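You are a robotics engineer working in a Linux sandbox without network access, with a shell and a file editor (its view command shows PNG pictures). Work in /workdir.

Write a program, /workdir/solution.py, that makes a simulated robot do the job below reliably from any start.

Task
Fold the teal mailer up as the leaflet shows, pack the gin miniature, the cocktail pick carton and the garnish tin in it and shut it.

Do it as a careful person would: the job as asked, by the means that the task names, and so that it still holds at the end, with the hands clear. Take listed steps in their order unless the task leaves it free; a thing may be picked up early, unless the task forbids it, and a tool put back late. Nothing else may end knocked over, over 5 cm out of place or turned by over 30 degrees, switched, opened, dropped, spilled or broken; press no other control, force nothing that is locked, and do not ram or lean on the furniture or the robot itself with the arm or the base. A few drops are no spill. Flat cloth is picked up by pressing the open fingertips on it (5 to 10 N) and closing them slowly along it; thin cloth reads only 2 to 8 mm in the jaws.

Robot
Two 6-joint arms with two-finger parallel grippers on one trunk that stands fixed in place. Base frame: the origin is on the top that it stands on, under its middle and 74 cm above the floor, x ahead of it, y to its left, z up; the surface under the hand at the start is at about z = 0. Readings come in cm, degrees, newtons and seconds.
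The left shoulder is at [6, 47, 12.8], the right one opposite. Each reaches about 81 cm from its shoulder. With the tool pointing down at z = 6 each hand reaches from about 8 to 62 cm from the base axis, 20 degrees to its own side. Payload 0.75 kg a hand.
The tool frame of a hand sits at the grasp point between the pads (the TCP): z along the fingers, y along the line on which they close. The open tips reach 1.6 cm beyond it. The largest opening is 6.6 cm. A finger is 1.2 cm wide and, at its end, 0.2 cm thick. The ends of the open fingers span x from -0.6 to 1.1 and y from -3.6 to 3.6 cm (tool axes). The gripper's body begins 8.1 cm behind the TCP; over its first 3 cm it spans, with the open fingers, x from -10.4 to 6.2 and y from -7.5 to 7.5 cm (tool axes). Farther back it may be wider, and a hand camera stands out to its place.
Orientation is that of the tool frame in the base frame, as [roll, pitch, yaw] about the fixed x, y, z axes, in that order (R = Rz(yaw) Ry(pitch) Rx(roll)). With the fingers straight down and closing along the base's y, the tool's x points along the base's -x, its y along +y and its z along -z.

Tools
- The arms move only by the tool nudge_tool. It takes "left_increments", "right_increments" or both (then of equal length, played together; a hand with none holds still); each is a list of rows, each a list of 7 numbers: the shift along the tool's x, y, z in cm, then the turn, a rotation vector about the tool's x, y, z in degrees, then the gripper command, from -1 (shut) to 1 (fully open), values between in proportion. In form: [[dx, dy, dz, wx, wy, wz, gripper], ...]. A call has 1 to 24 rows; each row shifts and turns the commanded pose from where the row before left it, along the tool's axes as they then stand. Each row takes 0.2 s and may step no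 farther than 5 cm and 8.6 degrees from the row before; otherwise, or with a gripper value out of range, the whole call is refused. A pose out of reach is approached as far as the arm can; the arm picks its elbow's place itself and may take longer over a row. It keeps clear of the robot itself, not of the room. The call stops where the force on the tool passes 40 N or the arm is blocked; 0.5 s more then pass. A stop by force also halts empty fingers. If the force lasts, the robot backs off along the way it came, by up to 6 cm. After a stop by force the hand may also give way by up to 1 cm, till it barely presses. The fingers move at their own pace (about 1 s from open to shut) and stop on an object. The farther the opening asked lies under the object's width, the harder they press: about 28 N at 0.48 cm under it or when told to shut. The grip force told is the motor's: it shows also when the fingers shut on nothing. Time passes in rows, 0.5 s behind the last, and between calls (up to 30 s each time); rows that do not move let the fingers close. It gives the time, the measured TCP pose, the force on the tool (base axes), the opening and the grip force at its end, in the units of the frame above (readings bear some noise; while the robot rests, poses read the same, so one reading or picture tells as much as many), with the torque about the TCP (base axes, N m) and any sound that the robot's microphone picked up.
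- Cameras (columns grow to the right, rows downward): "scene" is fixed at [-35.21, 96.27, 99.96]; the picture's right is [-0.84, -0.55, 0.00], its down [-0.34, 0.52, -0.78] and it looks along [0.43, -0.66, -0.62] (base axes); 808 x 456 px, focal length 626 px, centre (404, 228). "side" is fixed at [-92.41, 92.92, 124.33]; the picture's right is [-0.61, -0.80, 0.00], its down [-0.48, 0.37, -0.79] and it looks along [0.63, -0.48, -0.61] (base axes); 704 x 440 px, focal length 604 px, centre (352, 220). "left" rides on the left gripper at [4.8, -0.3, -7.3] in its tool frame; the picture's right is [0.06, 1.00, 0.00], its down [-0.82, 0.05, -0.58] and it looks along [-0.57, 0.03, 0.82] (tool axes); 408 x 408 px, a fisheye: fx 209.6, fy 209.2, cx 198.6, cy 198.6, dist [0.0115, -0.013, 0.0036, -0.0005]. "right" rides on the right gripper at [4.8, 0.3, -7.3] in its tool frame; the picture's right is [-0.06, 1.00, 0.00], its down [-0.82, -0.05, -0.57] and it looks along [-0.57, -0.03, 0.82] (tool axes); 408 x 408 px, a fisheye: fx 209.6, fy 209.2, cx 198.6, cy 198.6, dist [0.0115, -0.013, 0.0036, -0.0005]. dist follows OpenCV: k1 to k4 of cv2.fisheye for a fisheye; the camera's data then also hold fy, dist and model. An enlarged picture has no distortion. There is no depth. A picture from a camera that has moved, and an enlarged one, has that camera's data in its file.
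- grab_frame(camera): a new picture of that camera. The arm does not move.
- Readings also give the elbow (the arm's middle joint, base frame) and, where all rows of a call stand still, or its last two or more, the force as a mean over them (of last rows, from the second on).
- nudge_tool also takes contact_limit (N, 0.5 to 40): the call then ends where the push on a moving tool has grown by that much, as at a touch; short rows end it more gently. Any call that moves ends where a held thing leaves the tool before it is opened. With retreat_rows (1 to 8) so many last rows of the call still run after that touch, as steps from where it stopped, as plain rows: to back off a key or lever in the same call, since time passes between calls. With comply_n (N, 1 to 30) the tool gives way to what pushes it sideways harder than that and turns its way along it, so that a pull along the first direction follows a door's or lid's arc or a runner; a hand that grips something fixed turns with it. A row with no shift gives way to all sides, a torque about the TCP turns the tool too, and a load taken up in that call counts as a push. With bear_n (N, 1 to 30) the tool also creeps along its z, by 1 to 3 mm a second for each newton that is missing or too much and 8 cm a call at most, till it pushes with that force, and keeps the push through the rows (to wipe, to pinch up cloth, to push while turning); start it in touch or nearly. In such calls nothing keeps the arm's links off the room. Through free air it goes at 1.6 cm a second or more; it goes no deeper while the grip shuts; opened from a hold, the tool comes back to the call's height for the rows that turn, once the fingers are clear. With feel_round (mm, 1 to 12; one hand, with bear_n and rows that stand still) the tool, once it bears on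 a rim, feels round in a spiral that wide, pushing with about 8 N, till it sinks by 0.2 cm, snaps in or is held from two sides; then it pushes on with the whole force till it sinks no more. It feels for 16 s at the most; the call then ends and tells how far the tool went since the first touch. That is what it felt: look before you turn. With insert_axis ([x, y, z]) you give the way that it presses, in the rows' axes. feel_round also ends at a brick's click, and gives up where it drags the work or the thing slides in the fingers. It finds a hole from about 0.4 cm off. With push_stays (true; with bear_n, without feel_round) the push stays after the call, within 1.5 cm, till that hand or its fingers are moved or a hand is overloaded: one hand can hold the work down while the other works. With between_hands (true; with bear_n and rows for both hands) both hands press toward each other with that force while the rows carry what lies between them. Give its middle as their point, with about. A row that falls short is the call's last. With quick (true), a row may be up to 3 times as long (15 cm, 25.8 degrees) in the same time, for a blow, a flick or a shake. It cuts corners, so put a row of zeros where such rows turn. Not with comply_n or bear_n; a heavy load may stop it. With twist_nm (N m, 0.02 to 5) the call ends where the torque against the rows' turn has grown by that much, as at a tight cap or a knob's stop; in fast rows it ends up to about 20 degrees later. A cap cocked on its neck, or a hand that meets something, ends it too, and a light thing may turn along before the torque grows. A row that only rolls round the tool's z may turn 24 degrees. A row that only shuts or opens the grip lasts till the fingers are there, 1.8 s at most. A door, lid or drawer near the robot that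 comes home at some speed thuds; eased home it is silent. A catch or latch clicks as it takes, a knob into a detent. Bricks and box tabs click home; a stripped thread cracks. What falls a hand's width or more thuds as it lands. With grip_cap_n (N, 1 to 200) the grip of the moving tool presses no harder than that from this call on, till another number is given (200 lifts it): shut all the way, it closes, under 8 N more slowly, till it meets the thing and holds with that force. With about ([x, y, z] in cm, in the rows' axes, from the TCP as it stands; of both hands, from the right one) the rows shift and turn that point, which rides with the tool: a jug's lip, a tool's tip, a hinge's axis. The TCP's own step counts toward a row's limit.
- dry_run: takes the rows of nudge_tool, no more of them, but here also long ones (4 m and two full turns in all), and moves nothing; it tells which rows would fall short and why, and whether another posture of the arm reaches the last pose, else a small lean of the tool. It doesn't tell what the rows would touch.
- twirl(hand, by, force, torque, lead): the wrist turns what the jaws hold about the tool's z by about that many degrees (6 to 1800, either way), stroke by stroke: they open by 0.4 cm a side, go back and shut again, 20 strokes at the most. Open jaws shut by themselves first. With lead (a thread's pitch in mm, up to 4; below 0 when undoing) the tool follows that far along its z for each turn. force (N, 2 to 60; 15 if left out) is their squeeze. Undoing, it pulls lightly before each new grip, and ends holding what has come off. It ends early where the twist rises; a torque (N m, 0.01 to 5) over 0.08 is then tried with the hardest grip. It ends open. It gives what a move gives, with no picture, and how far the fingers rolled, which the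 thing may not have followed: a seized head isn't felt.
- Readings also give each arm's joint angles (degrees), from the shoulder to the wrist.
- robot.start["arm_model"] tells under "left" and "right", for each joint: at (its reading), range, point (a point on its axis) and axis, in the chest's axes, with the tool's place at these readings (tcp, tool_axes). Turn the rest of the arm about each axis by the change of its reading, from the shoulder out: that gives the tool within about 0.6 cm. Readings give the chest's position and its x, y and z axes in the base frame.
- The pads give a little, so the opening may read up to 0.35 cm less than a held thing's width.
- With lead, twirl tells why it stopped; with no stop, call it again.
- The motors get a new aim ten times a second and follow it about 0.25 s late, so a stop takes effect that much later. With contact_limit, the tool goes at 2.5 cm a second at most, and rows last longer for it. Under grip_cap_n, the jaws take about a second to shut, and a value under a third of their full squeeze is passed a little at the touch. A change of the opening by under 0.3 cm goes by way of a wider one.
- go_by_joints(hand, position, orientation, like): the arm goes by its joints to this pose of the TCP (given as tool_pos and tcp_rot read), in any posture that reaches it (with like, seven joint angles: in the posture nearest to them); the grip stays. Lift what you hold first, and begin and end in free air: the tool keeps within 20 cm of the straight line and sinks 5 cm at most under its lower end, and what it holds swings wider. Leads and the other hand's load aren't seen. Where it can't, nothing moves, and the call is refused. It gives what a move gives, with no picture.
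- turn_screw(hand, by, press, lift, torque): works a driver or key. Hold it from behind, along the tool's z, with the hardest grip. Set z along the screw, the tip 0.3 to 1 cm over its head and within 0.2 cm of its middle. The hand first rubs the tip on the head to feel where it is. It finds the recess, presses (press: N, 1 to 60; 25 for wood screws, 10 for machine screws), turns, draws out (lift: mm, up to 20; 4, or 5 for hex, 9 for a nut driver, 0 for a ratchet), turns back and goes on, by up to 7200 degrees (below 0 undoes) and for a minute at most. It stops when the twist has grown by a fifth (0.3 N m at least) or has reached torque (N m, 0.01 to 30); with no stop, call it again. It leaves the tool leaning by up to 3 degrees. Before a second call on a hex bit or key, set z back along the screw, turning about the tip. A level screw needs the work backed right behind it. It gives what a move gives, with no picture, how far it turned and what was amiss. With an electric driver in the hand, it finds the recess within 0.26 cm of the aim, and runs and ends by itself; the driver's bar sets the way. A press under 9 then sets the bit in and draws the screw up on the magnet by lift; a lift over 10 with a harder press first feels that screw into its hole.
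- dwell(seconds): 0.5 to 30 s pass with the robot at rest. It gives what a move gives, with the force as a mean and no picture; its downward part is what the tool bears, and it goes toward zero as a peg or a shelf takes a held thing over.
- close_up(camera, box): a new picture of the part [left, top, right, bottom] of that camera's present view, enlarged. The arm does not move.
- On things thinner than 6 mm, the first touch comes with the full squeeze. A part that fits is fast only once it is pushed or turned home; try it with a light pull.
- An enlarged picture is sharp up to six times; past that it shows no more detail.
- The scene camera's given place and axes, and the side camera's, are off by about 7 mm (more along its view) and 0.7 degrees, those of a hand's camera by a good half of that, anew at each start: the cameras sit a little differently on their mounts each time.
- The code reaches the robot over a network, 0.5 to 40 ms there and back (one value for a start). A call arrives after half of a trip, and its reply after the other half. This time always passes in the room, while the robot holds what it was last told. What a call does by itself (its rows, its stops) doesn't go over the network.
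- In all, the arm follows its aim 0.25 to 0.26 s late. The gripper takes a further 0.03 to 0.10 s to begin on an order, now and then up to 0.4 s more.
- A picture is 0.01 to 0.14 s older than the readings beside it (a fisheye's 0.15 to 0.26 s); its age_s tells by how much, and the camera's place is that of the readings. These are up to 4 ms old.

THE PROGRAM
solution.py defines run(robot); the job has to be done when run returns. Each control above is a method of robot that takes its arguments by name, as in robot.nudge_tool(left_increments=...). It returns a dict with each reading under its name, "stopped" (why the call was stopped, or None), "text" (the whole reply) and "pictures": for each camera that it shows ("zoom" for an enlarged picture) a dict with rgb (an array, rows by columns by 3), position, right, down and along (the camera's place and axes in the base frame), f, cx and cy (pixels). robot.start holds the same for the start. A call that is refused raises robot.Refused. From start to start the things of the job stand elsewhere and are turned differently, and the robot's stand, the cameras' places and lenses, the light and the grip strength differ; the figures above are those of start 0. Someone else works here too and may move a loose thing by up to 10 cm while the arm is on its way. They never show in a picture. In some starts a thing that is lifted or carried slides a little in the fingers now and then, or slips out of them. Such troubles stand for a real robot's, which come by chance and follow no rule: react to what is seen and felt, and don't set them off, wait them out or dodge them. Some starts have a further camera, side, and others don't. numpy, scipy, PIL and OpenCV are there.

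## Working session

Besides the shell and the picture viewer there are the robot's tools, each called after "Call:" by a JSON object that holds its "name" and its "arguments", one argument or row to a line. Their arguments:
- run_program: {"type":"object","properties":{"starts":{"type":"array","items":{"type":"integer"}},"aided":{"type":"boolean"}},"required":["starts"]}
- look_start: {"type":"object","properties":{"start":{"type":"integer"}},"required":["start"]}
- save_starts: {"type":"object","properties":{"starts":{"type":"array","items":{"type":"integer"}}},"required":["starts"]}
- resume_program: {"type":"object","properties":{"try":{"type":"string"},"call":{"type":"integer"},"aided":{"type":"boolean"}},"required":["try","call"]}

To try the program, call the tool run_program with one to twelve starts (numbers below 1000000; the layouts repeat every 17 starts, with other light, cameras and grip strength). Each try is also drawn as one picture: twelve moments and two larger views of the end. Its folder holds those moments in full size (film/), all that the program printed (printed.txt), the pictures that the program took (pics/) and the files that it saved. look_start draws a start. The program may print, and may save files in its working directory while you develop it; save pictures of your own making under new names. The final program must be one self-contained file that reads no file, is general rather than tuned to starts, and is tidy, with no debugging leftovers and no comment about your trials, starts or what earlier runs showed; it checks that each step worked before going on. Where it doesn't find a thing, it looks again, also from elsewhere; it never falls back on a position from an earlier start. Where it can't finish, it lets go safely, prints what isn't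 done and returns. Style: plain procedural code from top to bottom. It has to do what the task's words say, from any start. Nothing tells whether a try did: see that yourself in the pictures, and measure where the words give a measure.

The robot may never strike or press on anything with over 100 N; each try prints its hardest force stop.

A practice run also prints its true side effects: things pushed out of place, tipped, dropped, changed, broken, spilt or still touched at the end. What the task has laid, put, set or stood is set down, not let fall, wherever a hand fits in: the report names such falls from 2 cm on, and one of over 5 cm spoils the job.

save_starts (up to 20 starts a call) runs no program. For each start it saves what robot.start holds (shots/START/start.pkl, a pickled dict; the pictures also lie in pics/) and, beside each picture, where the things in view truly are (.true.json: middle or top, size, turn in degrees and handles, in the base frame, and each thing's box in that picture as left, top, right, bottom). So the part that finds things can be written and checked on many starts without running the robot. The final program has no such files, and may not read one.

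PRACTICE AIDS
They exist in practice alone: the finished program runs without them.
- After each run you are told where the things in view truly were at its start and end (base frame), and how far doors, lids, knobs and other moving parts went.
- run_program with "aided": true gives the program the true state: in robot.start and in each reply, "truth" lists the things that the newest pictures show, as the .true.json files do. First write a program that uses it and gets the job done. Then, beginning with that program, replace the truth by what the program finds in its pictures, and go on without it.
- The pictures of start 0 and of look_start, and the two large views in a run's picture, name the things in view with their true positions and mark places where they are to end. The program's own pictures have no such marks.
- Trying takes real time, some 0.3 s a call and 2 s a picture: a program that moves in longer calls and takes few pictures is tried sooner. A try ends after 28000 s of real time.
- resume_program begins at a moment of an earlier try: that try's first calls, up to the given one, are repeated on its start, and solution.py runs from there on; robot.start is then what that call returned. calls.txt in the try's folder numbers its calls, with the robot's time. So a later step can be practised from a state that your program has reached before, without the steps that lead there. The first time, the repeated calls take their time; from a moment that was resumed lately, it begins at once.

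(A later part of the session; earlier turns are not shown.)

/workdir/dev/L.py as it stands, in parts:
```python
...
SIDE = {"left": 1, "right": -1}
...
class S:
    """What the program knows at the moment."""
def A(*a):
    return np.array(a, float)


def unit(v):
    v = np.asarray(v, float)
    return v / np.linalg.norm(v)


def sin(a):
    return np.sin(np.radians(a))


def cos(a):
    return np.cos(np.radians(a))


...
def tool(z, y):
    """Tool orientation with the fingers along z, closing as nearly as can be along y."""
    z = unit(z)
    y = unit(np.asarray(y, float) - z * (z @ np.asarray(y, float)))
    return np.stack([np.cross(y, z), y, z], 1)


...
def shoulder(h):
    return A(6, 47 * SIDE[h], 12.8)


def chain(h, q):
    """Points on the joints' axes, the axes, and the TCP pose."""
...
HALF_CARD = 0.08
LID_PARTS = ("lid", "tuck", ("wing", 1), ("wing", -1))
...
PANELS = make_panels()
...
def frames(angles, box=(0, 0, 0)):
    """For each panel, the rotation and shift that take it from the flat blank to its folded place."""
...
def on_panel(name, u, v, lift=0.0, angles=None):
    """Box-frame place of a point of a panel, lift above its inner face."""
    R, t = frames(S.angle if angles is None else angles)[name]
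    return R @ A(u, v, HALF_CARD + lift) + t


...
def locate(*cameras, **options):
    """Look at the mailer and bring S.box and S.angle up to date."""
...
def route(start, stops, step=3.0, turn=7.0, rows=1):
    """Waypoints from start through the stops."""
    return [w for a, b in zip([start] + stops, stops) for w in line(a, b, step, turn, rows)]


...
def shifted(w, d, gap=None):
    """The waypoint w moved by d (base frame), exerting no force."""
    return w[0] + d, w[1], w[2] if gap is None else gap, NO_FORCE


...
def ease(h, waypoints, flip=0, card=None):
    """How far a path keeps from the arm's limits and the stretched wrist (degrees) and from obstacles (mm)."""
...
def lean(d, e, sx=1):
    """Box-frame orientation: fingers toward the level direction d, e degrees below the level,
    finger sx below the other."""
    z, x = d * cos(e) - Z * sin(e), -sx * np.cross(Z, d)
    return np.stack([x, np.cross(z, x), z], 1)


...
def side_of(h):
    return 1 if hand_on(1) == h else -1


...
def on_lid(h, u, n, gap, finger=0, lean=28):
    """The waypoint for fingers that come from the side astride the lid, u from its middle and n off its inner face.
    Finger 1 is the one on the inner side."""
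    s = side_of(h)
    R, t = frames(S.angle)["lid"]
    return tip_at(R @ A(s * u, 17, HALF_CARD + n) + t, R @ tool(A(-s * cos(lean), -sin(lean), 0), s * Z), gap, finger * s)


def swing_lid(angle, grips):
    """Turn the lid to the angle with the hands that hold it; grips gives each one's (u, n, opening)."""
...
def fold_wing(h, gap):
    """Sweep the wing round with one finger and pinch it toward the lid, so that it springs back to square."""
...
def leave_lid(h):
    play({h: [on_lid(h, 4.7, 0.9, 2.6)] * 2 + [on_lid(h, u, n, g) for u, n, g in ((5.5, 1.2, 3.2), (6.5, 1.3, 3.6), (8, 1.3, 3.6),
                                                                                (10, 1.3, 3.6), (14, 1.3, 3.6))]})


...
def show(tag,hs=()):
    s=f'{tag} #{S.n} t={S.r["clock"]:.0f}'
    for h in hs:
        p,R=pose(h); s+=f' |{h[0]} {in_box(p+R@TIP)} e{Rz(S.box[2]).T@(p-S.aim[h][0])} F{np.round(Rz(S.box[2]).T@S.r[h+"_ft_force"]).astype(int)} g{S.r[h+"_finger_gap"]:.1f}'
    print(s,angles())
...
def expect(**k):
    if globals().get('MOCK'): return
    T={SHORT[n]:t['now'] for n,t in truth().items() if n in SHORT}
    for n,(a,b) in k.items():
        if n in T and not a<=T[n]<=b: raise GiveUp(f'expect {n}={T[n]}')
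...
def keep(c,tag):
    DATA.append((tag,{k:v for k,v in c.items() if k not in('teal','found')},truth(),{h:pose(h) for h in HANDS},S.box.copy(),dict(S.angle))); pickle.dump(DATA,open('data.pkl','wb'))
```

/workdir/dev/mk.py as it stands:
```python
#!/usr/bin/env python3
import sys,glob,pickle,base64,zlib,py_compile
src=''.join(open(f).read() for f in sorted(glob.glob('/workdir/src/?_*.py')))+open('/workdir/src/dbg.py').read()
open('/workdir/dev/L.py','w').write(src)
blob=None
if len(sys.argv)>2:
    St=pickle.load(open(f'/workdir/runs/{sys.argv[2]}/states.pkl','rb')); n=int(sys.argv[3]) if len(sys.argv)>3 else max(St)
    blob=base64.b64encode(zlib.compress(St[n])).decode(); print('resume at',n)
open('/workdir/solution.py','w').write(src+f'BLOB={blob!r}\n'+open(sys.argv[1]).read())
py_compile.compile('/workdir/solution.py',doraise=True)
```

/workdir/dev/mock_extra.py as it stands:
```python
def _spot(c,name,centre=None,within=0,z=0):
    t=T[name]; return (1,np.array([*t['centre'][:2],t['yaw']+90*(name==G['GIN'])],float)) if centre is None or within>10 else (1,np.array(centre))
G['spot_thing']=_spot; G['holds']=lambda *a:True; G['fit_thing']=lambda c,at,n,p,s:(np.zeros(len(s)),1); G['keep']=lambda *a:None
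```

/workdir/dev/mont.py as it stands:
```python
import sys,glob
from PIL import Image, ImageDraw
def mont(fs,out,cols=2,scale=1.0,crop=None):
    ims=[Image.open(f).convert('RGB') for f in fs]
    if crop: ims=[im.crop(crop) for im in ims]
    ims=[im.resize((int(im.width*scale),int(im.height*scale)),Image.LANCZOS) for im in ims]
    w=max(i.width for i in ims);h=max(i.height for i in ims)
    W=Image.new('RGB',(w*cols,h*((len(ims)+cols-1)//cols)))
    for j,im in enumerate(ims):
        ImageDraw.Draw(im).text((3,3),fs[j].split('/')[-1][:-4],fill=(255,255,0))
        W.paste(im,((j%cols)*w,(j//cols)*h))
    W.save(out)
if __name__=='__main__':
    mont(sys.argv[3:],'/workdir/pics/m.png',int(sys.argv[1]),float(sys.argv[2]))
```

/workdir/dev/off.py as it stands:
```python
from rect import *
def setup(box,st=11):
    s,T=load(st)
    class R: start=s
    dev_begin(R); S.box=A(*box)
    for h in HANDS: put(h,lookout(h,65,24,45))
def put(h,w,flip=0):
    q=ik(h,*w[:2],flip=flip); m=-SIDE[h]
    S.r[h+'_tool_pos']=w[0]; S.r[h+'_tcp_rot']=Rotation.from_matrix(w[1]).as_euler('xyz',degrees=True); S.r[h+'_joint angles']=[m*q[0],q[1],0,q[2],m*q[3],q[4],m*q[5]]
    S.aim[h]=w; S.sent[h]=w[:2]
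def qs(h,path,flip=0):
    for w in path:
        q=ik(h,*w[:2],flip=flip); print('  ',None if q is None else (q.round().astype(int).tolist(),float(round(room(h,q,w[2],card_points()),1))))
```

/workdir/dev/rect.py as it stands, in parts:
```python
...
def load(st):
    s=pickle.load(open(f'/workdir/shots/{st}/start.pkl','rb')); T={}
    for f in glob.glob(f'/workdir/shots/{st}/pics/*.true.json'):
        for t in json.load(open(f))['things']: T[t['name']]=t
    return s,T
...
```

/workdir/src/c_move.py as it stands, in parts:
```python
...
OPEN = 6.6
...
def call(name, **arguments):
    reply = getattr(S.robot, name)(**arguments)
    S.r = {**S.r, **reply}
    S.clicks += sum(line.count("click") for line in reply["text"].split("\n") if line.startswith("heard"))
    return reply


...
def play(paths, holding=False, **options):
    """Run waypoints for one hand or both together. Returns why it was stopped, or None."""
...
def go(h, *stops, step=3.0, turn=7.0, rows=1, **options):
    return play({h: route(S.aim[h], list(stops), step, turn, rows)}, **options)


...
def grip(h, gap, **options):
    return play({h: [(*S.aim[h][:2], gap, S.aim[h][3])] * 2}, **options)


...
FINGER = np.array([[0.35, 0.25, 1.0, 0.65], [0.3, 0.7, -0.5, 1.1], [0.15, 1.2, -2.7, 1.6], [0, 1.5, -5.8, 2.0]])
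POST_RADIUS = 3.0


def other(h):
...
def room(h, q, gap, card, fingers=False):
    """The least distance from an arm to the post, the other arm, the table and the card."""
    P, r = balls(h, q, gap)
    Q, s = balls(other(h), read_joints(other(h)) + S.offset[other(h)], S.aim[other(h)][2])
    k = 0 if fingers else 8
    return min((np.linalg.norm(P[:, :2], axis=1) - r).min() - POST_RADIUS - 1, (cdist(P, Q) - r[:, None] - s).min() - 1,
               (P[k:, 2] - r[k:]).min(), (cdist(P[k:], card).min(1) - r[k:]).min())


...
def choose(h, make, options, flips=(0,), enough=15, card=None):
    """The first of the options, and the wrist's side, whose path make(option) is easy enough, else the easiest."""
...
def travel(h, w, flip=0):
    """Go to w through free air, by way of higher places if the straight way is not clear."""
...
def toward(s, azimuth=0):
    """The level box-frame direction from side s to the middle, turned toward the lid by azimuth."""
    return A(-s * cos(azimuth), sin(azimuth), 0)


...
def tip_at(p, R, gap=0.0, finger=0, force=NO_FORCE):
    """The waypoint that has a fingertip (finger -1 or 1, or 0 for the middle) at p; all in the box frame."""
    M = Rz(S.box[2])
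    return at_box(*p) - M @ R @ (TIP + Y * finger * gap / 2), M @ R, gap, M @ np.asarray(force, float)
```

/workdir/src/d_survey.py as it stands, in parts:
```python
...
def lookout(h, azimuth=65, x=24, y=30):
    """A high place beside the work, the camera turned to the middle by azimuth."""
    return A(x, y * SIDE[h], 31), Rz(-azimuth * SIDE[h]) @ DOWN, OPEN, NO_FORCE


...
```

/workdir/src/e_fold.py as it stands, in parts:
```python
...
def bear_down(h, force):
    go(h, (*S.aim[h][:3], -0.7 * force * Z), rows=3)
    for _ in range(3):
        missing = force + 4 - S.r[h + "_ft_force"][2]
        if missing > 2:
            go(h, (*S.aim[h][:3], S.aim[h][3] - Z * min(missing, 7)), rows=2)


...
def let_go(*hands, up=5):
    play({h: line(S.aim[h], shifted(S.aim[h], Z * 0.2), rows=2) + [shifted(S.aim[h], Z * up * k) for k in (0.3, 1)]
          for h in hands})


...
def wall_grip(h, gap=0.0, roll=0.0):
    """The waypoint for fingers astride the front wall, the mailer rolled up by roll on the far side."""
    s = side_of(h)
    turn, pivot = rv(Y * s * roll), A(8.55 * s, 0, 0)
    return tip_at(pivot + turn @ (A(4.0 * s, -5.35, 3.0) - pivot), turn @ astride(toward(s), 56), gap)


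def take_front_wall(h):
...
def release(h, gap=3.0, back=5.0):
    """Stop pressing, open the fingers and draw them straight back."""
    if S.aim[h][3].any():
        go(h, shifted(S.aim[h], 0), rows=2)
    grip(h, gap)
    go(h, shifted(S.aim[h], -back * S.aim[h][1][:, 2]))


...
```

```bash
cd /workdir; cat > dev/p3.py <<'E'
from off import *
Lg=pickle.load(open('/workdir/runs/044_start6/log.pkl','rb'))
for n,d in Lg:
    if n in(363,364,366,374,375,378): q=d['right'][1]; P,_,p,R=chain('right',q); print(n,q.round(),'wrist',(P[4]-shoulder('right')).round(1),'tcp',(p-shoulder('right')).round(1))
E
cd dev; python3 p3.py; cd ..; ls runs/044_start6/pics | grep png | tr '\n' ' '; python3 dev/mont.py 4 1 $(ls runs/044_start6/pics/*.png | tail -3)
```

```text
363 [  92.  -30.  174.   42.  -52. -101.] wrist [-0.3  7.8  4.6] tcp [ 9.6 24.9  1.5]
364 [ 95.  14. 168.  36. -85. -77.] wrist [-0.9 11.7 -2.3] tcp [ 9.5 28.6 -4.9]
366 [ 94.  15. 168.  36. -85. -78.] wrist [-0.9 12.1 -2.4] tcp [ 9.4 29.  -4.9]
374 [104.  11. 174.  42. -86. -76.] wrist [-2.2  8.9 -1.6] tcp [ 7.4 26.3 -4.2]
375 [105.  13. 174.  44. -88. -73.] wrist [-2.4  8.8 -1.9] tcp [ 7.1 26.2 -4.4]
378 [  79.  -74.  177.  111.  -13. -162.] wrist [0.4 2.  7.3] tcp [ 8.  19.6  1.4]
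365_scene.png 366_left.png 367_right.png 370_left.png 378_right.png 387_scene.png 388_left.png 389_right.png 392_left.png 394_left.png 403_left.png 409_left.png 411_left.png 412_right.png 431_scene.png 
```

View /workdir/pics/m.png

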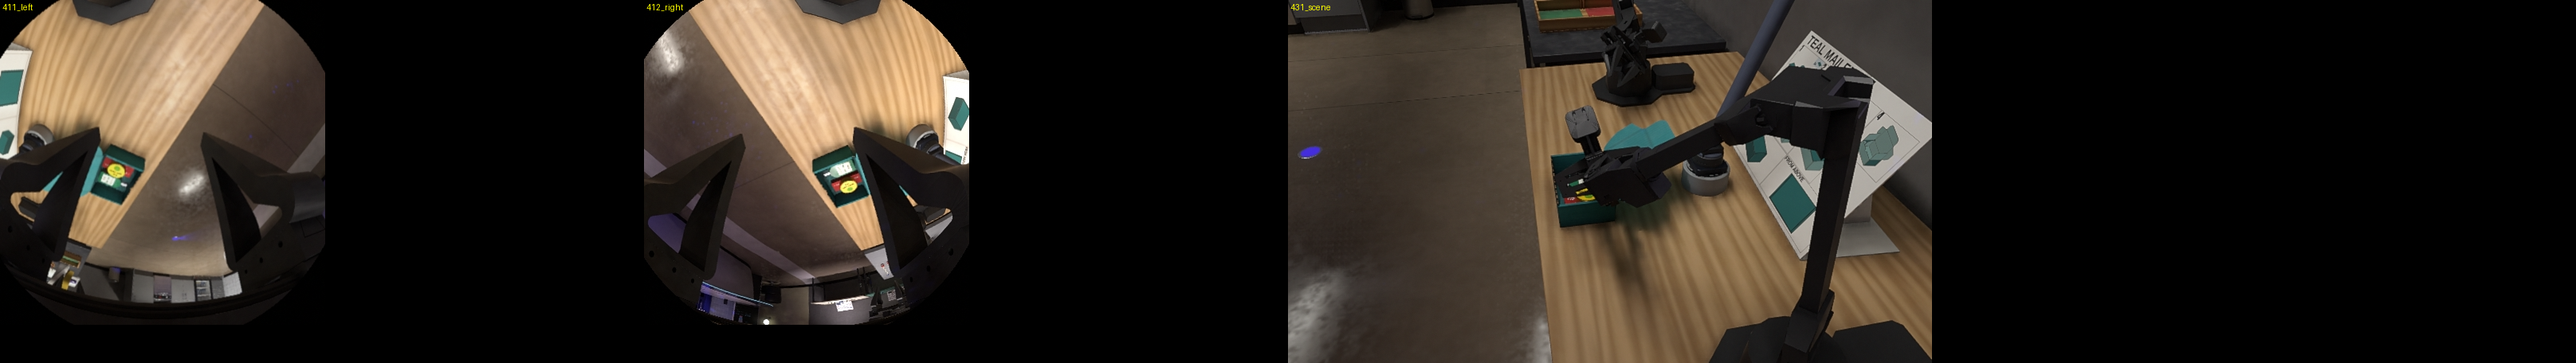

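```bash
cd /workdir; python3 - <<'E'
s=open('src/c_move.py').read()
s=s.replace('''    k = 0 if fingers else 8
    return min(''','''    k = 0 if fingers else 8
    base = np.hypot(np.linalg.norm((P - shoulder(h))[:, :2], axis=1), np.maximum(0, P[:, 2] - 6)) - r - BASE_RADIUS
    return min(base[8:].min(), ''').replace("POST_RADIUS = 3.0\n","POST_RADIUS = 3.0\nBASE_RADIUS = 9.0\n").replace("distance from an arm to the post,","distance from an arm to its base, the post,")
open('src/c_move.py','w').write(s)
s=open('src/d_survey.py').read()
s+='''

def viewpoint(h, v=3.0, azimuth=0, e=62, distance=17):
    """A place from which the hand's camera, turned to the hand's own side, sees the whole mailer past the fingers."""
    s = side_of(h)
    d = toward(s, azimuth)
    R = tool(d * cos(e) - Z * sin(e), np.cross(d, Z))
    return tip_at(A(0, v, 3) - distance * R[:, 2], R, OPEN)


def inspect(h, **options):
    travel(h, choose(h, lambda w: [w], [viewpoint(h, e=e, distance=d) for d in (17, 21, 14) for e in (62, 72, 52)])[0])
    play({h: [S.aim[h]]})
    return locate(h, **options)[0]
'''
open('src/d_survey.py','w').write(s)
E
cat > dev/e26.py <<'E'
def main():
    S.angle.update({'lid':-52,('wing',1):-3,('wing',-1):-3})
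    a,b='left','right'
    keep(inspect(a),'insp'); print(S.box,[round(S.angle[n]) for n in LID_PARTS if n in S.angle]); travel(a,lookout(a))
    keep(inspect(b),'insp'); print(S.box,[round(S.angle[n]) for n in LID_PARTS if n in S.angle])
    travel(b,on_lid(b,15,0,5),1); go(b,on_lid(b,6,0,5),step=2); grip(b,0); show('grip',[b])
    swing_lid(-5,{b:(6,0,0)}); show('up',[b])
    travel(a,on_lid(a,16,-2.6,OPEN,1),1); fold_wing(a,1.6); show('wing a',[a])
    grip(b,5); go(b,on_lid(b,15,0,5)); fold_wing(b,1.2); show('wing b',[b])
    swing_lid(20,{a:(4.7,0.65,1.6),b:(4.7,0.45,1.2)}); leave_lid(b); show('left',[b])
    call('grab_frame',camera='scene')
E
python3 dev/mk.py dev/e26.py 044_start6 361 && python3 dev/mock.py 6 | tail -4
```

```text
resume at 361
[26.47 -0.26 90.22] [-52, -3, -3]
[26.47 -0.26 90.22] [-52, -3, -3]
mock ok t= 55 calls 389
```

Call:
{"name": "resume_program", "arguments": {
  "try": "044_start6",
  "call": 361,
  "aided": true
}}

```text
start 6: the program ran to its end; ended at 591 s after 28 calls; force stops 0; side effects: kit box lid is still touched; kit box right dust is still touched; picture: runs/045_start6/film.png
truly, at the start (base frame, cm): teal mailer middle [23.4, 2.9, 0.1], turned 109.0 degrees; gin miniature middle [10.7, -24.0, 1.0], turned 2.0 degrees; teal mailer inside top [23.0, 2.7, 0.2], turned 109.0 degrees; cocktail pick carton middle [4.9, 20.5, 0.9], turned -161.0 degrees; garnish tin middle [26.8, 31.4, 0.9], turned -58.0 degrees; teal mailer left outer wall middle [27.0, -7.8, 0.1], turned to -0.0 degrees (shut 90.0, open 0.0); teal mailer left front ear middle [34.2, -4.7, 0.1], turned to -0.0 degrees (shut 90.0, open 0.0); teal mailer front wall middle [30.9, 5.4, 0.1], turned to 0.0 degrees (shut 90.0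, open 0.0); teal mailer left wall top middle [27.9, -10.6, 0.1], turned to 0.0 degrees (shut 90.0, open 0.0); teal mailer left inner wall middle [28.8, -13.4, 0.1], turned to 0.0 degrees (shut 90.0, open 0.0); teal mailer left back ear middle [19.3, -9.8, 0.1], turned to 0.0 degrees (shut 90.0, open 0.0); teal mailer back wall middle [15.7, 0.3, 0.1], turned to -0.0 degrees (shut 90.0, open 0.0); teal mailer right front ear middle [27.4, 15.5, 0.1], turned to -0.0 degrees (shut 90.0, open 0.0); teal mailer right outer wall middle [19.7, 13.6, 0.1], turned to -0.0 degrees (shut 90.0, open 0.0); teal mailer left lid wing middle [11.2, -11.6, 0.1], turned to 0.0 degrees (shut 90.0, open 0.0); teal mailer lid middle [8.2, -2.3, 0.1], turned to -0.0 degrees (shut 90.0, open 0.0)
truly, at the end (base frame, cm): teal mailer middle [29.7, 1.0, 0.1], turned 109.0 degrees; gin miniature middle [30.6, -2.1, 1.2], turned -70.0 degrees; teal mailer inside top [29.4, 0.9, 0.2], turned 109.0 degrees; cocktail pick carton middle [28.1, 3.6, 1.1], turned -162.0 degrees; garnish tin middle [27.9, 3.7, 2.8], turned 23.0 degrees; teal mailer right lid wing middle [23.9, 5.1, 10.6], turned to 167.7 degrees (shut 90.0, open 0.0); teal mailer lid middle [25.4, -0.5, 10.6], turned to 18.8 degrees (shut 90.0, open 0.0); teal mailer left lid wing middle [28.4, -9.8, 10.8], turned to -3.7 degrees (shut 90.0, open 0.0); teal mailer right wall top middle [27.1, 8.9, 5.5], turned to 92.5 degrees (shut 90.0, open 0.0); teal mailer tuck flap middle [27.0, 0.1, 18.0], turned to 0.0 degrees (shut 90.0, open 0.0); teal mailer right inner wall middle [27.1, 8.7, 2.8], turned to 87.1 degrees (shut 90.0, open 0.0); teal mailer right outer wall middle [27.0, 9.1, 2.8], turned to 89.5 degrees (shut 90.0,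 open 0.0); teal mailer back wall middle [24.4, -0.8, 2.8], turned to 84.7 degrees (shut 90.0, open 0.0); teal mailer left back ear middle [29.4, -8.0, 2.8], turned to 89.4 degrees (shut 90.0, open 0.0); teal mailer left wall top middle [32.4, -6.9, 5.5], turned to 88.4 degrees (shut 90.0, open 0.0); teal mailer front wall middle [34.8, 2.7, 2.8], turned to 90.1 degrees (shut 90.0, open 0.0)
truly, parts that move: teal mailer left outer wall turns from 90 (shut) to 0 (open) degrees: -0 at the start, -0 to 89.5 on the way, 89.5 at the end; teal mailer left front ear turns from 90 (shut) to 0 (open) degrees: -0 at the start, -0 to -0 on the way, -0 at the end; teal mailer front wall turns from 90 (shut) to 0 (open) degrees: 0 at the start, 0 to 90.1 on the way, 90.1 at the end; teal mailer left wall top turns from 90 (shut) to 0 (open) degrees: 0 at the start, 0 to 88.4 on the way, 88.4 at the end; teal mailer left inner wall turns from 90 (shut) to 0 (open) degrees: 0 at the start, 0 to 93.6 on the way, 90.9 at the end; teal mailer left back ear turns from 90 (shut) to 0 (open) degrees: 0 at the start, 0 to 89.4 on the way, 89.4 at the end; teal mailer back wall turns from 90 (shut) to 0 (open) degrees: -0 at the start, -0 to 84.7 on the way, 84.7 at the end; teal mailer right front ear turns from 90 (shut) to 0 (open) degrees: -0 at the start, -0 to -0 on the way, -0 at the end
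[26.27  0.04 90.22] [-56, -13, -6]
[26.56 -0.06 89.73] [-55, -14, -9]
grip #376 t=562 |r [-5.91 11.06  8.57] e[ 0.1  -0.03 -0.1 ] F[ 0  1 -2] g0.1 F=90 B=85 L=-53 lbe=89 lo=90 lt=88 li=91 lw=-4 rbe=90 rw=-14 M[27.1, -0.2, 0.1]y89t0
up #377 t=565 |r [-6.12  6.77 11.52] e[-0.12  0.06 -0.12] F[-4  4  1] g0.1 F=90 B=85 L=-4 lbe=89 lo=90 lt=88 li=91 lw=-4 rt=93 rw=-14 M[26.9, -0.3, 0.3]y89t1
wing a #382 t=577 |l [ 4.75  5.98 11.72] e[ 0.04 -0.08 -0.02] F[6 0 2] g1.6 B=85 L=-5 lbe=89 lt=88 lw=-4 rbe=90 ro=90 rt=93 ri=87 rw=157 M[27.2, -0.3, 0.3]y89t1
wing b #386 t=586 |r [-4.72  6.25 11.77] e[-0.02 -0.01  0.06] F[-3  1  1] g1.2 B=85 L=-8 lbe=89 lt=88 lw=-4 rbe=90 ro=90 rt=93 ri=87 rw=168 M[29.2, 1.9, 0.2]y106t1
left #388 t=591 |r [-13.82   2.89  11.24] e[0.18 0.13 0.11] F[ 5 -5 -2] g3.6 B=85 L=19 lbe=89 lt=88 lw=-4 rbe=90 ro=90 rt=92 ri=87 rw=168 M[29.7, 1.0, 0.1]y109t0
```

```bash
cd /workdir; cat > src/g_lid.py <<'E'


# ---------------------------------------------------------------- shutting the lid

def on_lid(h, u, n, gap, finger=0, v=17.0, lean=28, panel="lid"):
    """The waypoint for fingers that come from the side astride the lid, u from its middle and n off its inner face.
    Finger 1 is the one on the inner side."""
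    s = side_of(h)
    R, t = frames(S.angle)[panel]
    return tip_at(R @ A(s * u, v, HALF_CARD + n) + t, R @ tool(A(-s * cos(lean), -sin(lean), 0), s * Z), gap, finger * s)


def lead(h, where, **angles):
    """Bring the named creases to new angles, the hand following where()."""
    path, start = [], dict(S.angle)
    for k in np.linspace(0, 1, 16)[1:]:
        S.angle.update({name: start.get(name, 0) + k * (a - start.get(name, 0)) for name, a in angles.items()})
        path.append(where())
    play({h: path})


def fold_wing(h):
    """Sweep the wing round with one finger and pinch it toward the lid, so that it springs back to square."""
    def at(a, gap=OPEN, r=3.3):
        return on_lid(h, 7.7 + r * cos(a) + 0.3 * sin(a), r * sin(a) - 0.3 * cos(a), gap, 1)

    play({h: route(S.aim[h], [on_lid(h, 15, -2.6, OPEN, 1), at(-45)]) + [at(a) for a in np.linspace(-30, 130, 16)]})
    play({h: [at(132, 5), at(135, 3.6), at(140, 2.8), at(150, 2.1)] + [on_lid(h, 4.7, 0.5, 1.3)] * 3}); show('pinched')
    call("dwell", seconds=2)
    play({h: [at(a, gap) for a, gap in ((150, 2.3), (138, 3.2), (125, 4), (110, 4.5), (95, 4.5), (80, 4.5))]
          + [on_lid(h, u, 3.3, 4.5, 1) for u in (11, 14)]})
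    S.angle["wing", side_of(h)] = 94


def fold_lid_flaps(a, b):
    """One hand holds the lid while the other folds a wing; then the tuck flap is bent by hand a."""
    travel(b, on_lid(b, 15, 0, 5), 1)
    go(b, on_lid(b, 6, 0, 5), step=2)
    grip(b, 0)
    lead(b, lambda: on_lid(b, 6, 0, 0), lid=-5)
    travel(a, on_lid(a, 16, -2.6, OPEN, 1), 1)
    fold_wing(a); show('wing a',[a])
    go(a, on_lid(a, 12, 0, 2.4, v=25, lean=38), on_lid(a, 5, 0, 2.4, v=19.9, lean=38))
    grip(a, 0); show('corner',[a])
    grip(b, 5)
    go(b, on_lid(b, 15, 0, 5))
    fold_wing(b); show('wing b',[b])
    go(b, shifted(S.aim[b], A(0, 6 * SIDE[b], 6)))

    def on_tuck(u=6.0, gap=0.0):
        return on_lid(a, u, 0, gap, v=23.8, lean=20, panel="tuck")

    grip(a, 1.5)
    go(a, on_tuck(6, 1.5))
    grip(a, 0); show('tuck',[a])
    lead(a, on_tuck, lid=35, tuck=100); show('rolled',[a])
    call("dwell", seconds=2)
    lead(a, on_tuck, lid=5, tuck=58)
    grip(a, 3)
    go(a, on_tuck(12, 3)); show('free',[a])


def astride_tuck(h, lid, tuck, off=0.0):
    """The waypoint for one fingertip on the outside of the tuck flap and the other on the outside of the lid."""
    s, angles = side_of(h), {**S.angle, "lid": lid, "tuck": tuck}
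    front, rear = on_panel("tuck", s, 24.3, -0.25 - off, angles), on_panel("lid", s, 17.2, -0.35 - off, angles)
    return between(h, front, rear)


def between(h, front, rear, force=0.0):
    s, y = side_of(h), unit(rear - front)
    gap = min(OPEN, np.linalg.norm(rear - front))
    R = tool(-s * X * cos(56) - np.cross(X, y) * sin(56), -s * y)
    return tip_at(front, R, gap, s, force=(0, 0, -force))
E
cat > dev/e27.py <<'E'
def main():
    a,b='left','right'
    fold_lid_flaps(a,b)
    keep(inspect(b),'insp'); print(S.box,[round(S.angle[n]) for n in LID_PARTS if n in S.angle]); 
    call('grab_frame',camera='scene'); show('end')
E
grep -n grab runs/045_start6/calls.txt; python3 dev/mk.py dev/e27.py 045_start6 370 && python3 dev/mock.py 6 | tail -4
cat > dev/p4.py <<'E'
from off import *
setup((26.5,0,90)); S.angle={**{n:90 for n in PANELS if n not in LID_PARTS and n!='floor'},'back':86,'lid':5,'tuck':55,('wing',1):94,('wing',-1):94}
h='left'; P=[astride_tuck(h,*k) for k in ((5,55,2),(5,55),(32,85),(50,105),(62,113),(75,110))]
qs(h,P); print([round(w[2],1) for w in P])
g='right'
for az in (-15,-30,-45):
  for e in (35,45,55,65):
    for sx in (1,-1):
        w=tip_at((0,6.0,1.5),lean(toward(-1,az),e,sx),0); out=[]
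        for fl in (0,1):
            put(h,lookout(h)); sc=ease(g,[w],fl); put(g,w,fl); out.append(f'{sc:4.0f}/{ease(h,P):4.0f}')
        print(az,e,sx,*out)
E
cd dev; python3 p4.py
```

```text
2:2 2.6 s grab_frame
3:3 2.6 s grab_frame
4:4 2.6 s grab_frame
7:7 6.5 s grab_frame
10:10 10.7 s grab_frame
13:13 14.7 s grab_frame
16:16 20.2 s grab_frame
19:19 23.8 s grab_frame
23:23 30.3 s grab_frame
26:26 34.4 s grab_frame
29:29 38.3 s grab_frame
32:32 43.9 s grab_frame
35:35 47.9 s grab_frame
43:43 65.8 s grab_frame
56:56 88.1 s grab_frame
66:66 105.8 s grab_frame
80:80 134.2 s grab_frame
84:84 150.5 s grab_frame
98:98 168.4 s grab_frame
128:128 238.1 s grab_frame
134:134 253.7 s grab_frame
141:141 266.5 s grab_frame
153:153 278.0 s grab_frame
159:159 293.5 s grab_frame
166:166 308.5 s grab_frame
179:179 326.0 s grab_frame
196:196 347.6 s grab_frame
208:208 361.0 s grab_frame
220:220 377.4 s grab_frame
239:239 403.3 s grab_frame
240:240 403.4 s grab_frame
241:241 403.6 s grab_frame
244:244 406.9 s grab_frame
246:246 408.0 s grab_frame
254:254 418.4 s grab_frame
262:262 425.7 s grab_frame
266:266 433.7 s grab_frame
270:270 436.2 s grab_frame
278:278 445.0 s grab_frame
287:287 453.2 s grab_frame
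291:291 459.4 s grab_frame
295:295 462.1 s grab_frame
303:303 471.7 s grab_frame
312:312 479.4 s grab_frame
314:314 482.8 s grab_frame
315:315 482.8 s grab_frame
316:316 482.8 s grab_frame
319:319 486.7 s grab_frame
327:327 497.4 s grab_frame
336:336 507.5 s grab_frame
337:337 507.6 s grab_frame
338:338 507.7 s grab_frame
341:341 510.9 s grab_frame
343:343 511.8 s grab_frame
352:352 521.9 s grab_frame
358:358 529.1 s grab_frame
360:360 532.4 s grab_frame
361:361 532.4 s grab_frame
365:365 539.5 s grab_frame
371:371 553.1 s grab_frame
389:389 590.9 s grab_frame
resume at 370
   !! 384 {'left': ('LIMIT/SING', array([ -62.,  -26.,  134.,  142.,  -30., -119.]))}
   !! 394 {'left': ('LIMIT/SING', array([-66., -11., 133.,  95., -20., -73.]))}
[26.27  0.04 90.22] [5, 58, 94, 94]
mock ok t= 66 calls 407
   ([-92, 7, 118, 90, 50, -44], 0.5)
   ([-91, 9, 119, 95, 49, -48], 1.6)
   ([-70, 7, 109, 19, 25, 13], 1.2)
   ([-57, 14, 100, -29, 40, 50], -0.9)
   ([-52, 21, 94, -41, 53, 56], -1.3)
   ([-48, 28, 88, -48, 62, 57], 1.1)
[6.6, np.float64(6.6), np.float64(5.7), np.float64(4.8), np.float64(4.5), np.float64(4.6)]
-15 35 1   -6/ -13   -6/ -13
-15 35 -1   -8/ -13   -8/ -13
-15 45 1  -12/ -13  -12/ -13
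-15 45 -1  -10/ -13  -10/ -13
-15 55 1  -10/ -13  -10/ -13
-15 55 -1  -14/ -13  -14/ -13
-15 65 1  -14/ -23  -14/ -23
-15 65 -1  -19/ -21  -19/ -21
-30 35 1   -5/ -13   -5/ -13
-30 35 -1    7/ -13    7/ -13
-30 45 1  -11/ -13  -11/ -13
-30 45 -1   -3/ -13   -3/ -13
-30 55 1   -7/ -13   -7/ -13
-30 55 -1  -12/ -13  -12/ -13
-30 65 1  -15/ -23  -15/ -23
-30 65 -1  -17/ -20  -17/ -20
-45 35 1    5/ -13    5/ -13
-45 35 -1    8/ -13    8/ -13
-45 45 1    2/ -13    2/ -13
-45 45 -1    5/ -13    5/ -13
-45 55 1   -4/ -17   -4/ -17
-45 55 -1   -8/ -13   -8/ -13
-45 65 1  -16/ -23  -16/ -23
-45 65 -1  -17/ -19  -17/ -19
```

```bash
cd /workdir; sed -i 's/on_lid(a, 12, 0, 2.4, v=25, lean=38), on_lid(a, 5, 0, 2.4, v=19.9, lean=38)/on_lid(a, 12, 0, 2.4, v=24.6), on_lid(a, 5, 0, 2.4, v=20.4)/' src/g_lid.py; python3 dev/mk.py dev/e27.py 045_start6 371 && python3 dev/mock.py 6 | tail -4
```

```text
resume at 371
[26.56 -0.06 89.73] [5, 58, 94, 94]
mock ok t= 66 calls 408
```

Call:
{"name": "resume_program", "arguments": {
  "try": "045_start6",
  "call": 371,
  "aided": true
}}

```text
start 6: the program ran to its end; ended at 624 s after 37 calls; force stops 0; side effects: kit box is still touched; picture: runs/046_start6/film.png
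truly, at the start (base frame, cm): teal mailer middle [23.4, 2.9, 0.1], turned 109.0 degrees; gin miniature middle [10.7, -24.0, 1.0], turned 2.0 degrees; teal mailer inside top [23.0, 2.7, 0.2], turned 109.0 degrees; cocktail pick carton middle [4.9, 20.5, 0.9], turned -161.0 degrees; garnish tin middle [26.8, 31.4, 0.9], turned -58.0 degrees; teal mailer left outer wall middle [27.0, -7.8, 0.1], turned to -0.0 degrees (shut 90.0, open 0.0); teal mailer left front ear middle [34.2, -4.7, 0.1], turned to -0.0 degrees (shut 90.0, open 0.0); teal mailer front wall middle [30.9, 5.4, 0.1], turned to 0.0 degrees (shut 90.0, open 0.0); teal mailer left wall top middle [27.9, -10.6, 0.1], turned to 0.0 degrees (shut 90.0, open 0.0); teal mailer left inner wall middle [28.8, -13.4, 0.1], turned to 0.0 degrees (shut 90.0, open 0.0); teal mailer left back ear middle [19.3, -9.8, 0.1], turned to 0.0 degrees (shut 90.0, open 0.0); teal mailer back wall middle [15.7, 0.3, 0.1], turned to -0.0 degrees (shut 90.0, open 0.0); teal mailer right front ear middle [27.4, 15.5, 0.1], turned to -0.0 degrees (shut 90.0, open 0.0); teal mailer right outer wall middle [19.7, 13.6, 0.1], turned to -0.0 degrees (shut 90.0, open 0.0); teal mailer left lid wing middle [11.2, -11.6, 0.1], turned to 0.0 degrees (shut 90.0, open 0.0); teal mailer lid middle [8.2, -2.3, 0.1], turned to -0.0 degrees (shut 90.0, open 0.0)
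truly, at the end (base frame, cm): teal mailer middle [9.3, 0.2, 2.5], turned 89.0 degrees; gin miniature middle [10.4, -2.9, 3.2], turned -91.0 degrees; teal mailer inside top [9.0, 0.2, 2.8], turned 89.0 degrees; cocktail pick carton middle [10.4, 3.2, 3.0], turned 179.0 degrees; garnish tin middle [12.9, 3.6, 3.7], turned -13.0 degrees; teal mailer left lid wing middle [10.7, -7.5, 13.8], turned to 93.6 degrees (shut 90.0, open 0.0); teal mailer tuck flap middle [12.7, 0.1, 21.2], turned to 4.6 degrees (shut 90.0, open 0.0); teal mailer right lid wing middle [10.9, 7.9, 13.8], turned to 90.7 degrees (shut 90.0, open 0.0); teal mailer left wall top middle [11.6, -8.2, 7.3], turned to 88.4 degrees (shut 90.0, open 0.0); teal mailer right wall top middle [11.8, 8.5, 7.3], turned to 92.3 degrees (shut 90.0, open 0.0); teal mailer lid middle [9.0, 0.2, 14.6], turned to 5.9 degrees (shut 90.0, open 0.0); teal mailer right front ear middle [13.2, 8.5, 3.4], turned to 89.5 degrees (shut 90.0, open 0.0); teal mailer left inner wall middle [10.4, -7.9, 5.0], turned to 90.9 degrees (shut 90.0, open 0.0); teal mailer left outer wall middle [10.4, -8.4, 4.9], turned to 89.5 degrees (shut 90.0, open 0.0); teal mailer right outer wall middle [10.6, 8.8, 4.9], turned to 89.5 degrees (shut 90.0, open 0.0); teal mailer right inner wall middle [10.6, 8.3, 5.0], turned to 86.9 degrees (shut 90.0, open 0.0)
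truly, parts that move: teal mailer left outer wall turns from 90 (shut) to 0 (open) degrees: -0 at the start, -0 to 89.5 on the way, 89.5 at the end; teal mailer left front ear turns from 90 (shut) to 0 (open) degrees: -0 at the start, -0 to -0 on the way, -0 at the end; teal mailer front wall turns from 90 (shut) to 0 (open) degrees: 0 at the start, 0 to 90.1 on the way, 90 at the end; teal mailer left wall top turns from 90 (shut) to 0 (open) degrees: 0 at the start, 0 to 88.4 on the way, 88.4 at the end; teal mailer left inner wall turns from 90 (shut) to 0 (open) degrees: 0 at the start, 0 to 90.9 on the way, 90.9 at the end; teal mailer left back ear turns from 90 (shut) to 0 (open) degrees: 0 at the start, 0 to 0 on the way, 0 at the end; teal mailer back wall turns from 90 (shut) to 0 (open) degrees: -0 at the start, -0 to 84.8 on the way, 84.8 at the end; teal mailer right front ear turns from 90 (shut) to 0 (open) degrees: -0 at the start, -0 to 89.5 on the way, 89.5 at the end
pinched #382 t=578 B=85 L=-4 lt=88 li=91 lw=-4 rbe=90 ro=90 rt=93 ri=87 rw=162 M[27.2, -0.5, 0.2]y88t1
wing a #384 t=582 |l [13.82  5.73 12.07] e[-0.18  0.06  0.26] F[-5 -4 -3] g4.5 B=85 L=-4 lo=90 lt=88 li=91 lw=-4 rbe=90 ro=90 rt=93 rw=91 M[27.1, -0.4, 0.2]y89t1
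corner #386 t=585 |l [ 4.93  7.36 15.02] e[-0.07  0.13  0.02] F[7 3 2] g0.1 B=85 L=-3 lo=90 lt=88 li=91 lw=-4 rbe=90 rt=93 ri=87 rw=116 M[27.1, -0.4, 0.2]y89t1
pinched #390 t=594 B=85 L=-4 lo=90 lt=88 li=91 lw=167 rbe=90 rt=92 ri=87 rw=116 M[27.3, -0.4, 0.2]y90t1
wing b #392 t=599 |r [-13.86   5.77  12.13] e[0.13 0.09 0.32] F[ 5 -2 -1] g4.5 B=85 L=-4 lo=90 lt=88 li=91 lw=94 rbe=90 rt=92 ri=87 rw=116 M[27.3, -0.5, 0.2]y90t1
tuck #396 t=602 |l [ 6.    7.73 18.18] e[-0.01 -0.04 -0.17] F[-7 -1  0] g0.1 B=85 L=-4 lo=90 lt=88 lw=94 rbe=90 ro=90 rt=92 ri=87 rw=91 M[27.4, -0.3, 0.1]y89t0
rolled #398 t=610 |l [ 5.84 -1.42 12.7 ] e[-0.16  0.21 -0.02] F[-1 -3  2] g0.1 F=90 B=85 L=10 T=51 lt=88 lw=94 rbe=90 ro=90 rt=92 ri=87 rw=91 M[12.8, 0.0, 5.2]y89t74
free #402 t=618 |l [11.82  3.38 17.49] e[-0.18  0.06  0.23] F[-4 -5 -4] g3.0 L=6 T=5 lo=90 lt=88 li=91 lw=94 rbe=90 ro=90 rt=92 ri=87 rw=91 M[9.3, 0.2, 2.5]y89t27
[26.56 -0.06 89.73] [5, 58, 94, 94]
end #408 t=624 L=6 T=5 lo=90 lt=88 li=91 lw=94 rfe=90 ro=90 rt=92 ri=87 rw=91 M[9.3, 0.2, 2.5]y89t27
```

```bash
cd /workdir; python3 - <<'E'
s=open('src/g_lid.py').read()
a=s.index("    go(b, shifted(S.aim[b], A(0, 6 * SIDE[b], 6)))"); b=s.index("def astride_tuck")
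s=s[:a]+'''    go(b, shifted(S.aim[b], A(0, 6 * SIDE[b], 6)))
    lead(a, lambda: on_lid(a, 5, 0, 0, v=20.4), lid=42); show('forward',[a])
    call("dwell", seconds=3)
    lead(a, lambda: on_lid(a, 5, 0, 0, v=20.4), lid=0); show('back',[a])


def bend_tuck(a, b):
    def on_tuck(u=6.0, gap=0.0):
        return on_lid(a, u, 0, gap, v=23.8, lean=20, panel="tuck")

    take_front_wall(b); bear_down(b, 12); show('wall',[b])
    grip(a, 1.5)
    go(a, on_tuck(6, 1.5))
    grip(a, 0); show('tuck',[a])
    lead(a, on_tuck, lid=0, tuck=102); show('rolled',[a])
    call("dwell", seconds=3)
    lead(a, on_tuck, lid=0, tuck=56)
    grip(a, 3)
    go(a, on_tuck(12, 3)); show('free',[a])
    release(b)


'''+s[b:]+'''

def close_lid(a, b):
    """Hand b stands behind the back wall while hand a leads the tuck flap down inside the front wall."""
    s = side_of(b)

    def behind(posture, v=5.95):
        return tip_at((0, v, 3.7), lean(toward(s, posture[0]), *posture[1:]), 0)

    posture, flip = choose(b, lambda o: [behind(o, 8), behind(o)],
                           [(az, e, sx) for az in (-30, -40) for e in (35, 42) for sx in (s, -s)])
    travel(b, behind(posture, 8), flip)
    lid, tuck = S.angle["lid"], S.angle["tuck"]
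    travel(a, astride_tuck(a, lid - 8, tuck, 2.5))
    go(b, behind(posture), step=0.7); show('stop',[b])
    for k in ((lid, tuck), (15, 80), (35, 100), (50, 110), (58, 113), (66, 113), (73, 111)):
        go(a, astride_tuck(a, *k), step=1); show(str(k),[a])
    for lid, rise in ((80, 0), (87, 1), (95, 1)):
        rear = on_panel("lid", side_of(a), 17.2, -0.35, {**S.angle, "lid": lid})
        go(a, between(a, rear + A(0, -5.2, rise), rear), step=1); show(str(lid),[a])
    bear_down(a, 8); show('pressed',[a])
    call("dwell", seconds=10)
    go(b, behind(posture, 8))
    let_go(a); show('shut',[a])
'''
open('src/g_lid.py','w').write(s)
s=open('src/e_fold.py').read()
s=s.replace("turn @ (A(4.0 * s, -5.35, 3.0) - pivot)","turn @ (A(s * (5.0 if S.tray else 4.0), -5.35, 3.5 if S.tray else 3.0) - pivot)")
open('src/e_fold.py','w').write(s)
E
cat > dev/e28.py <<'E'
def main():
    a,b='left','right'
    go(b, shifted(S.aim[b], A(0, 6 * SIDE[b], 6))); S.angle['wing',-1]=94
    lead(a, lambda: on_lid(a, 5, 0, 0, v=20.4), lid=42); show('forward',[a])
    call("dwell", seconds=3)
    lead(a, lambda: on_lid(a, 5, 0, 0, v=20.4), lid=0); show('back',[a])
    bend_tuck(a,b); expect(T=(40,70))
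    go(a,shifted(S.aim[a],A(0,6,6)))
    keep(inspect(b),'insp'); print(S.box,[round(S.angle[n]) for n in LID_PARTS if n in S.angle]); show('seen')
    close_lid(a,b)
    travel(a,lookout(a)); keep(inspect(b),'insp'); call('grab_frame',camera='scene'); show('end')
E
python3 dev/mk.py dev/e28.py 046_start6 392 && python3 dev/mock.py 6 | tail -14
```

```text
resume at 392
  File "/workdir/solution.py", line 1552, in run
    main()
    ~~~~^^
  File "/workdir/solution.py", line 1593, in main
    close_lid(a,b)
    ~~~~~~~~~^^^^^
  File "/workdir/solution.py", line 1487, in close_lid
    travel(b, behind(posture, 8), flip)
    ~~~~~~^^^^^^^^^^^^^^^^^^^^^^^^^^^^^
  File "/workdir/solution.py", line 702, in travel
    raise GiveUp("the %s arm finds no clear way" % h)
<run_path>.GiveUp: the right arm finds no clear way

mock ok t= 47 calls 422
```

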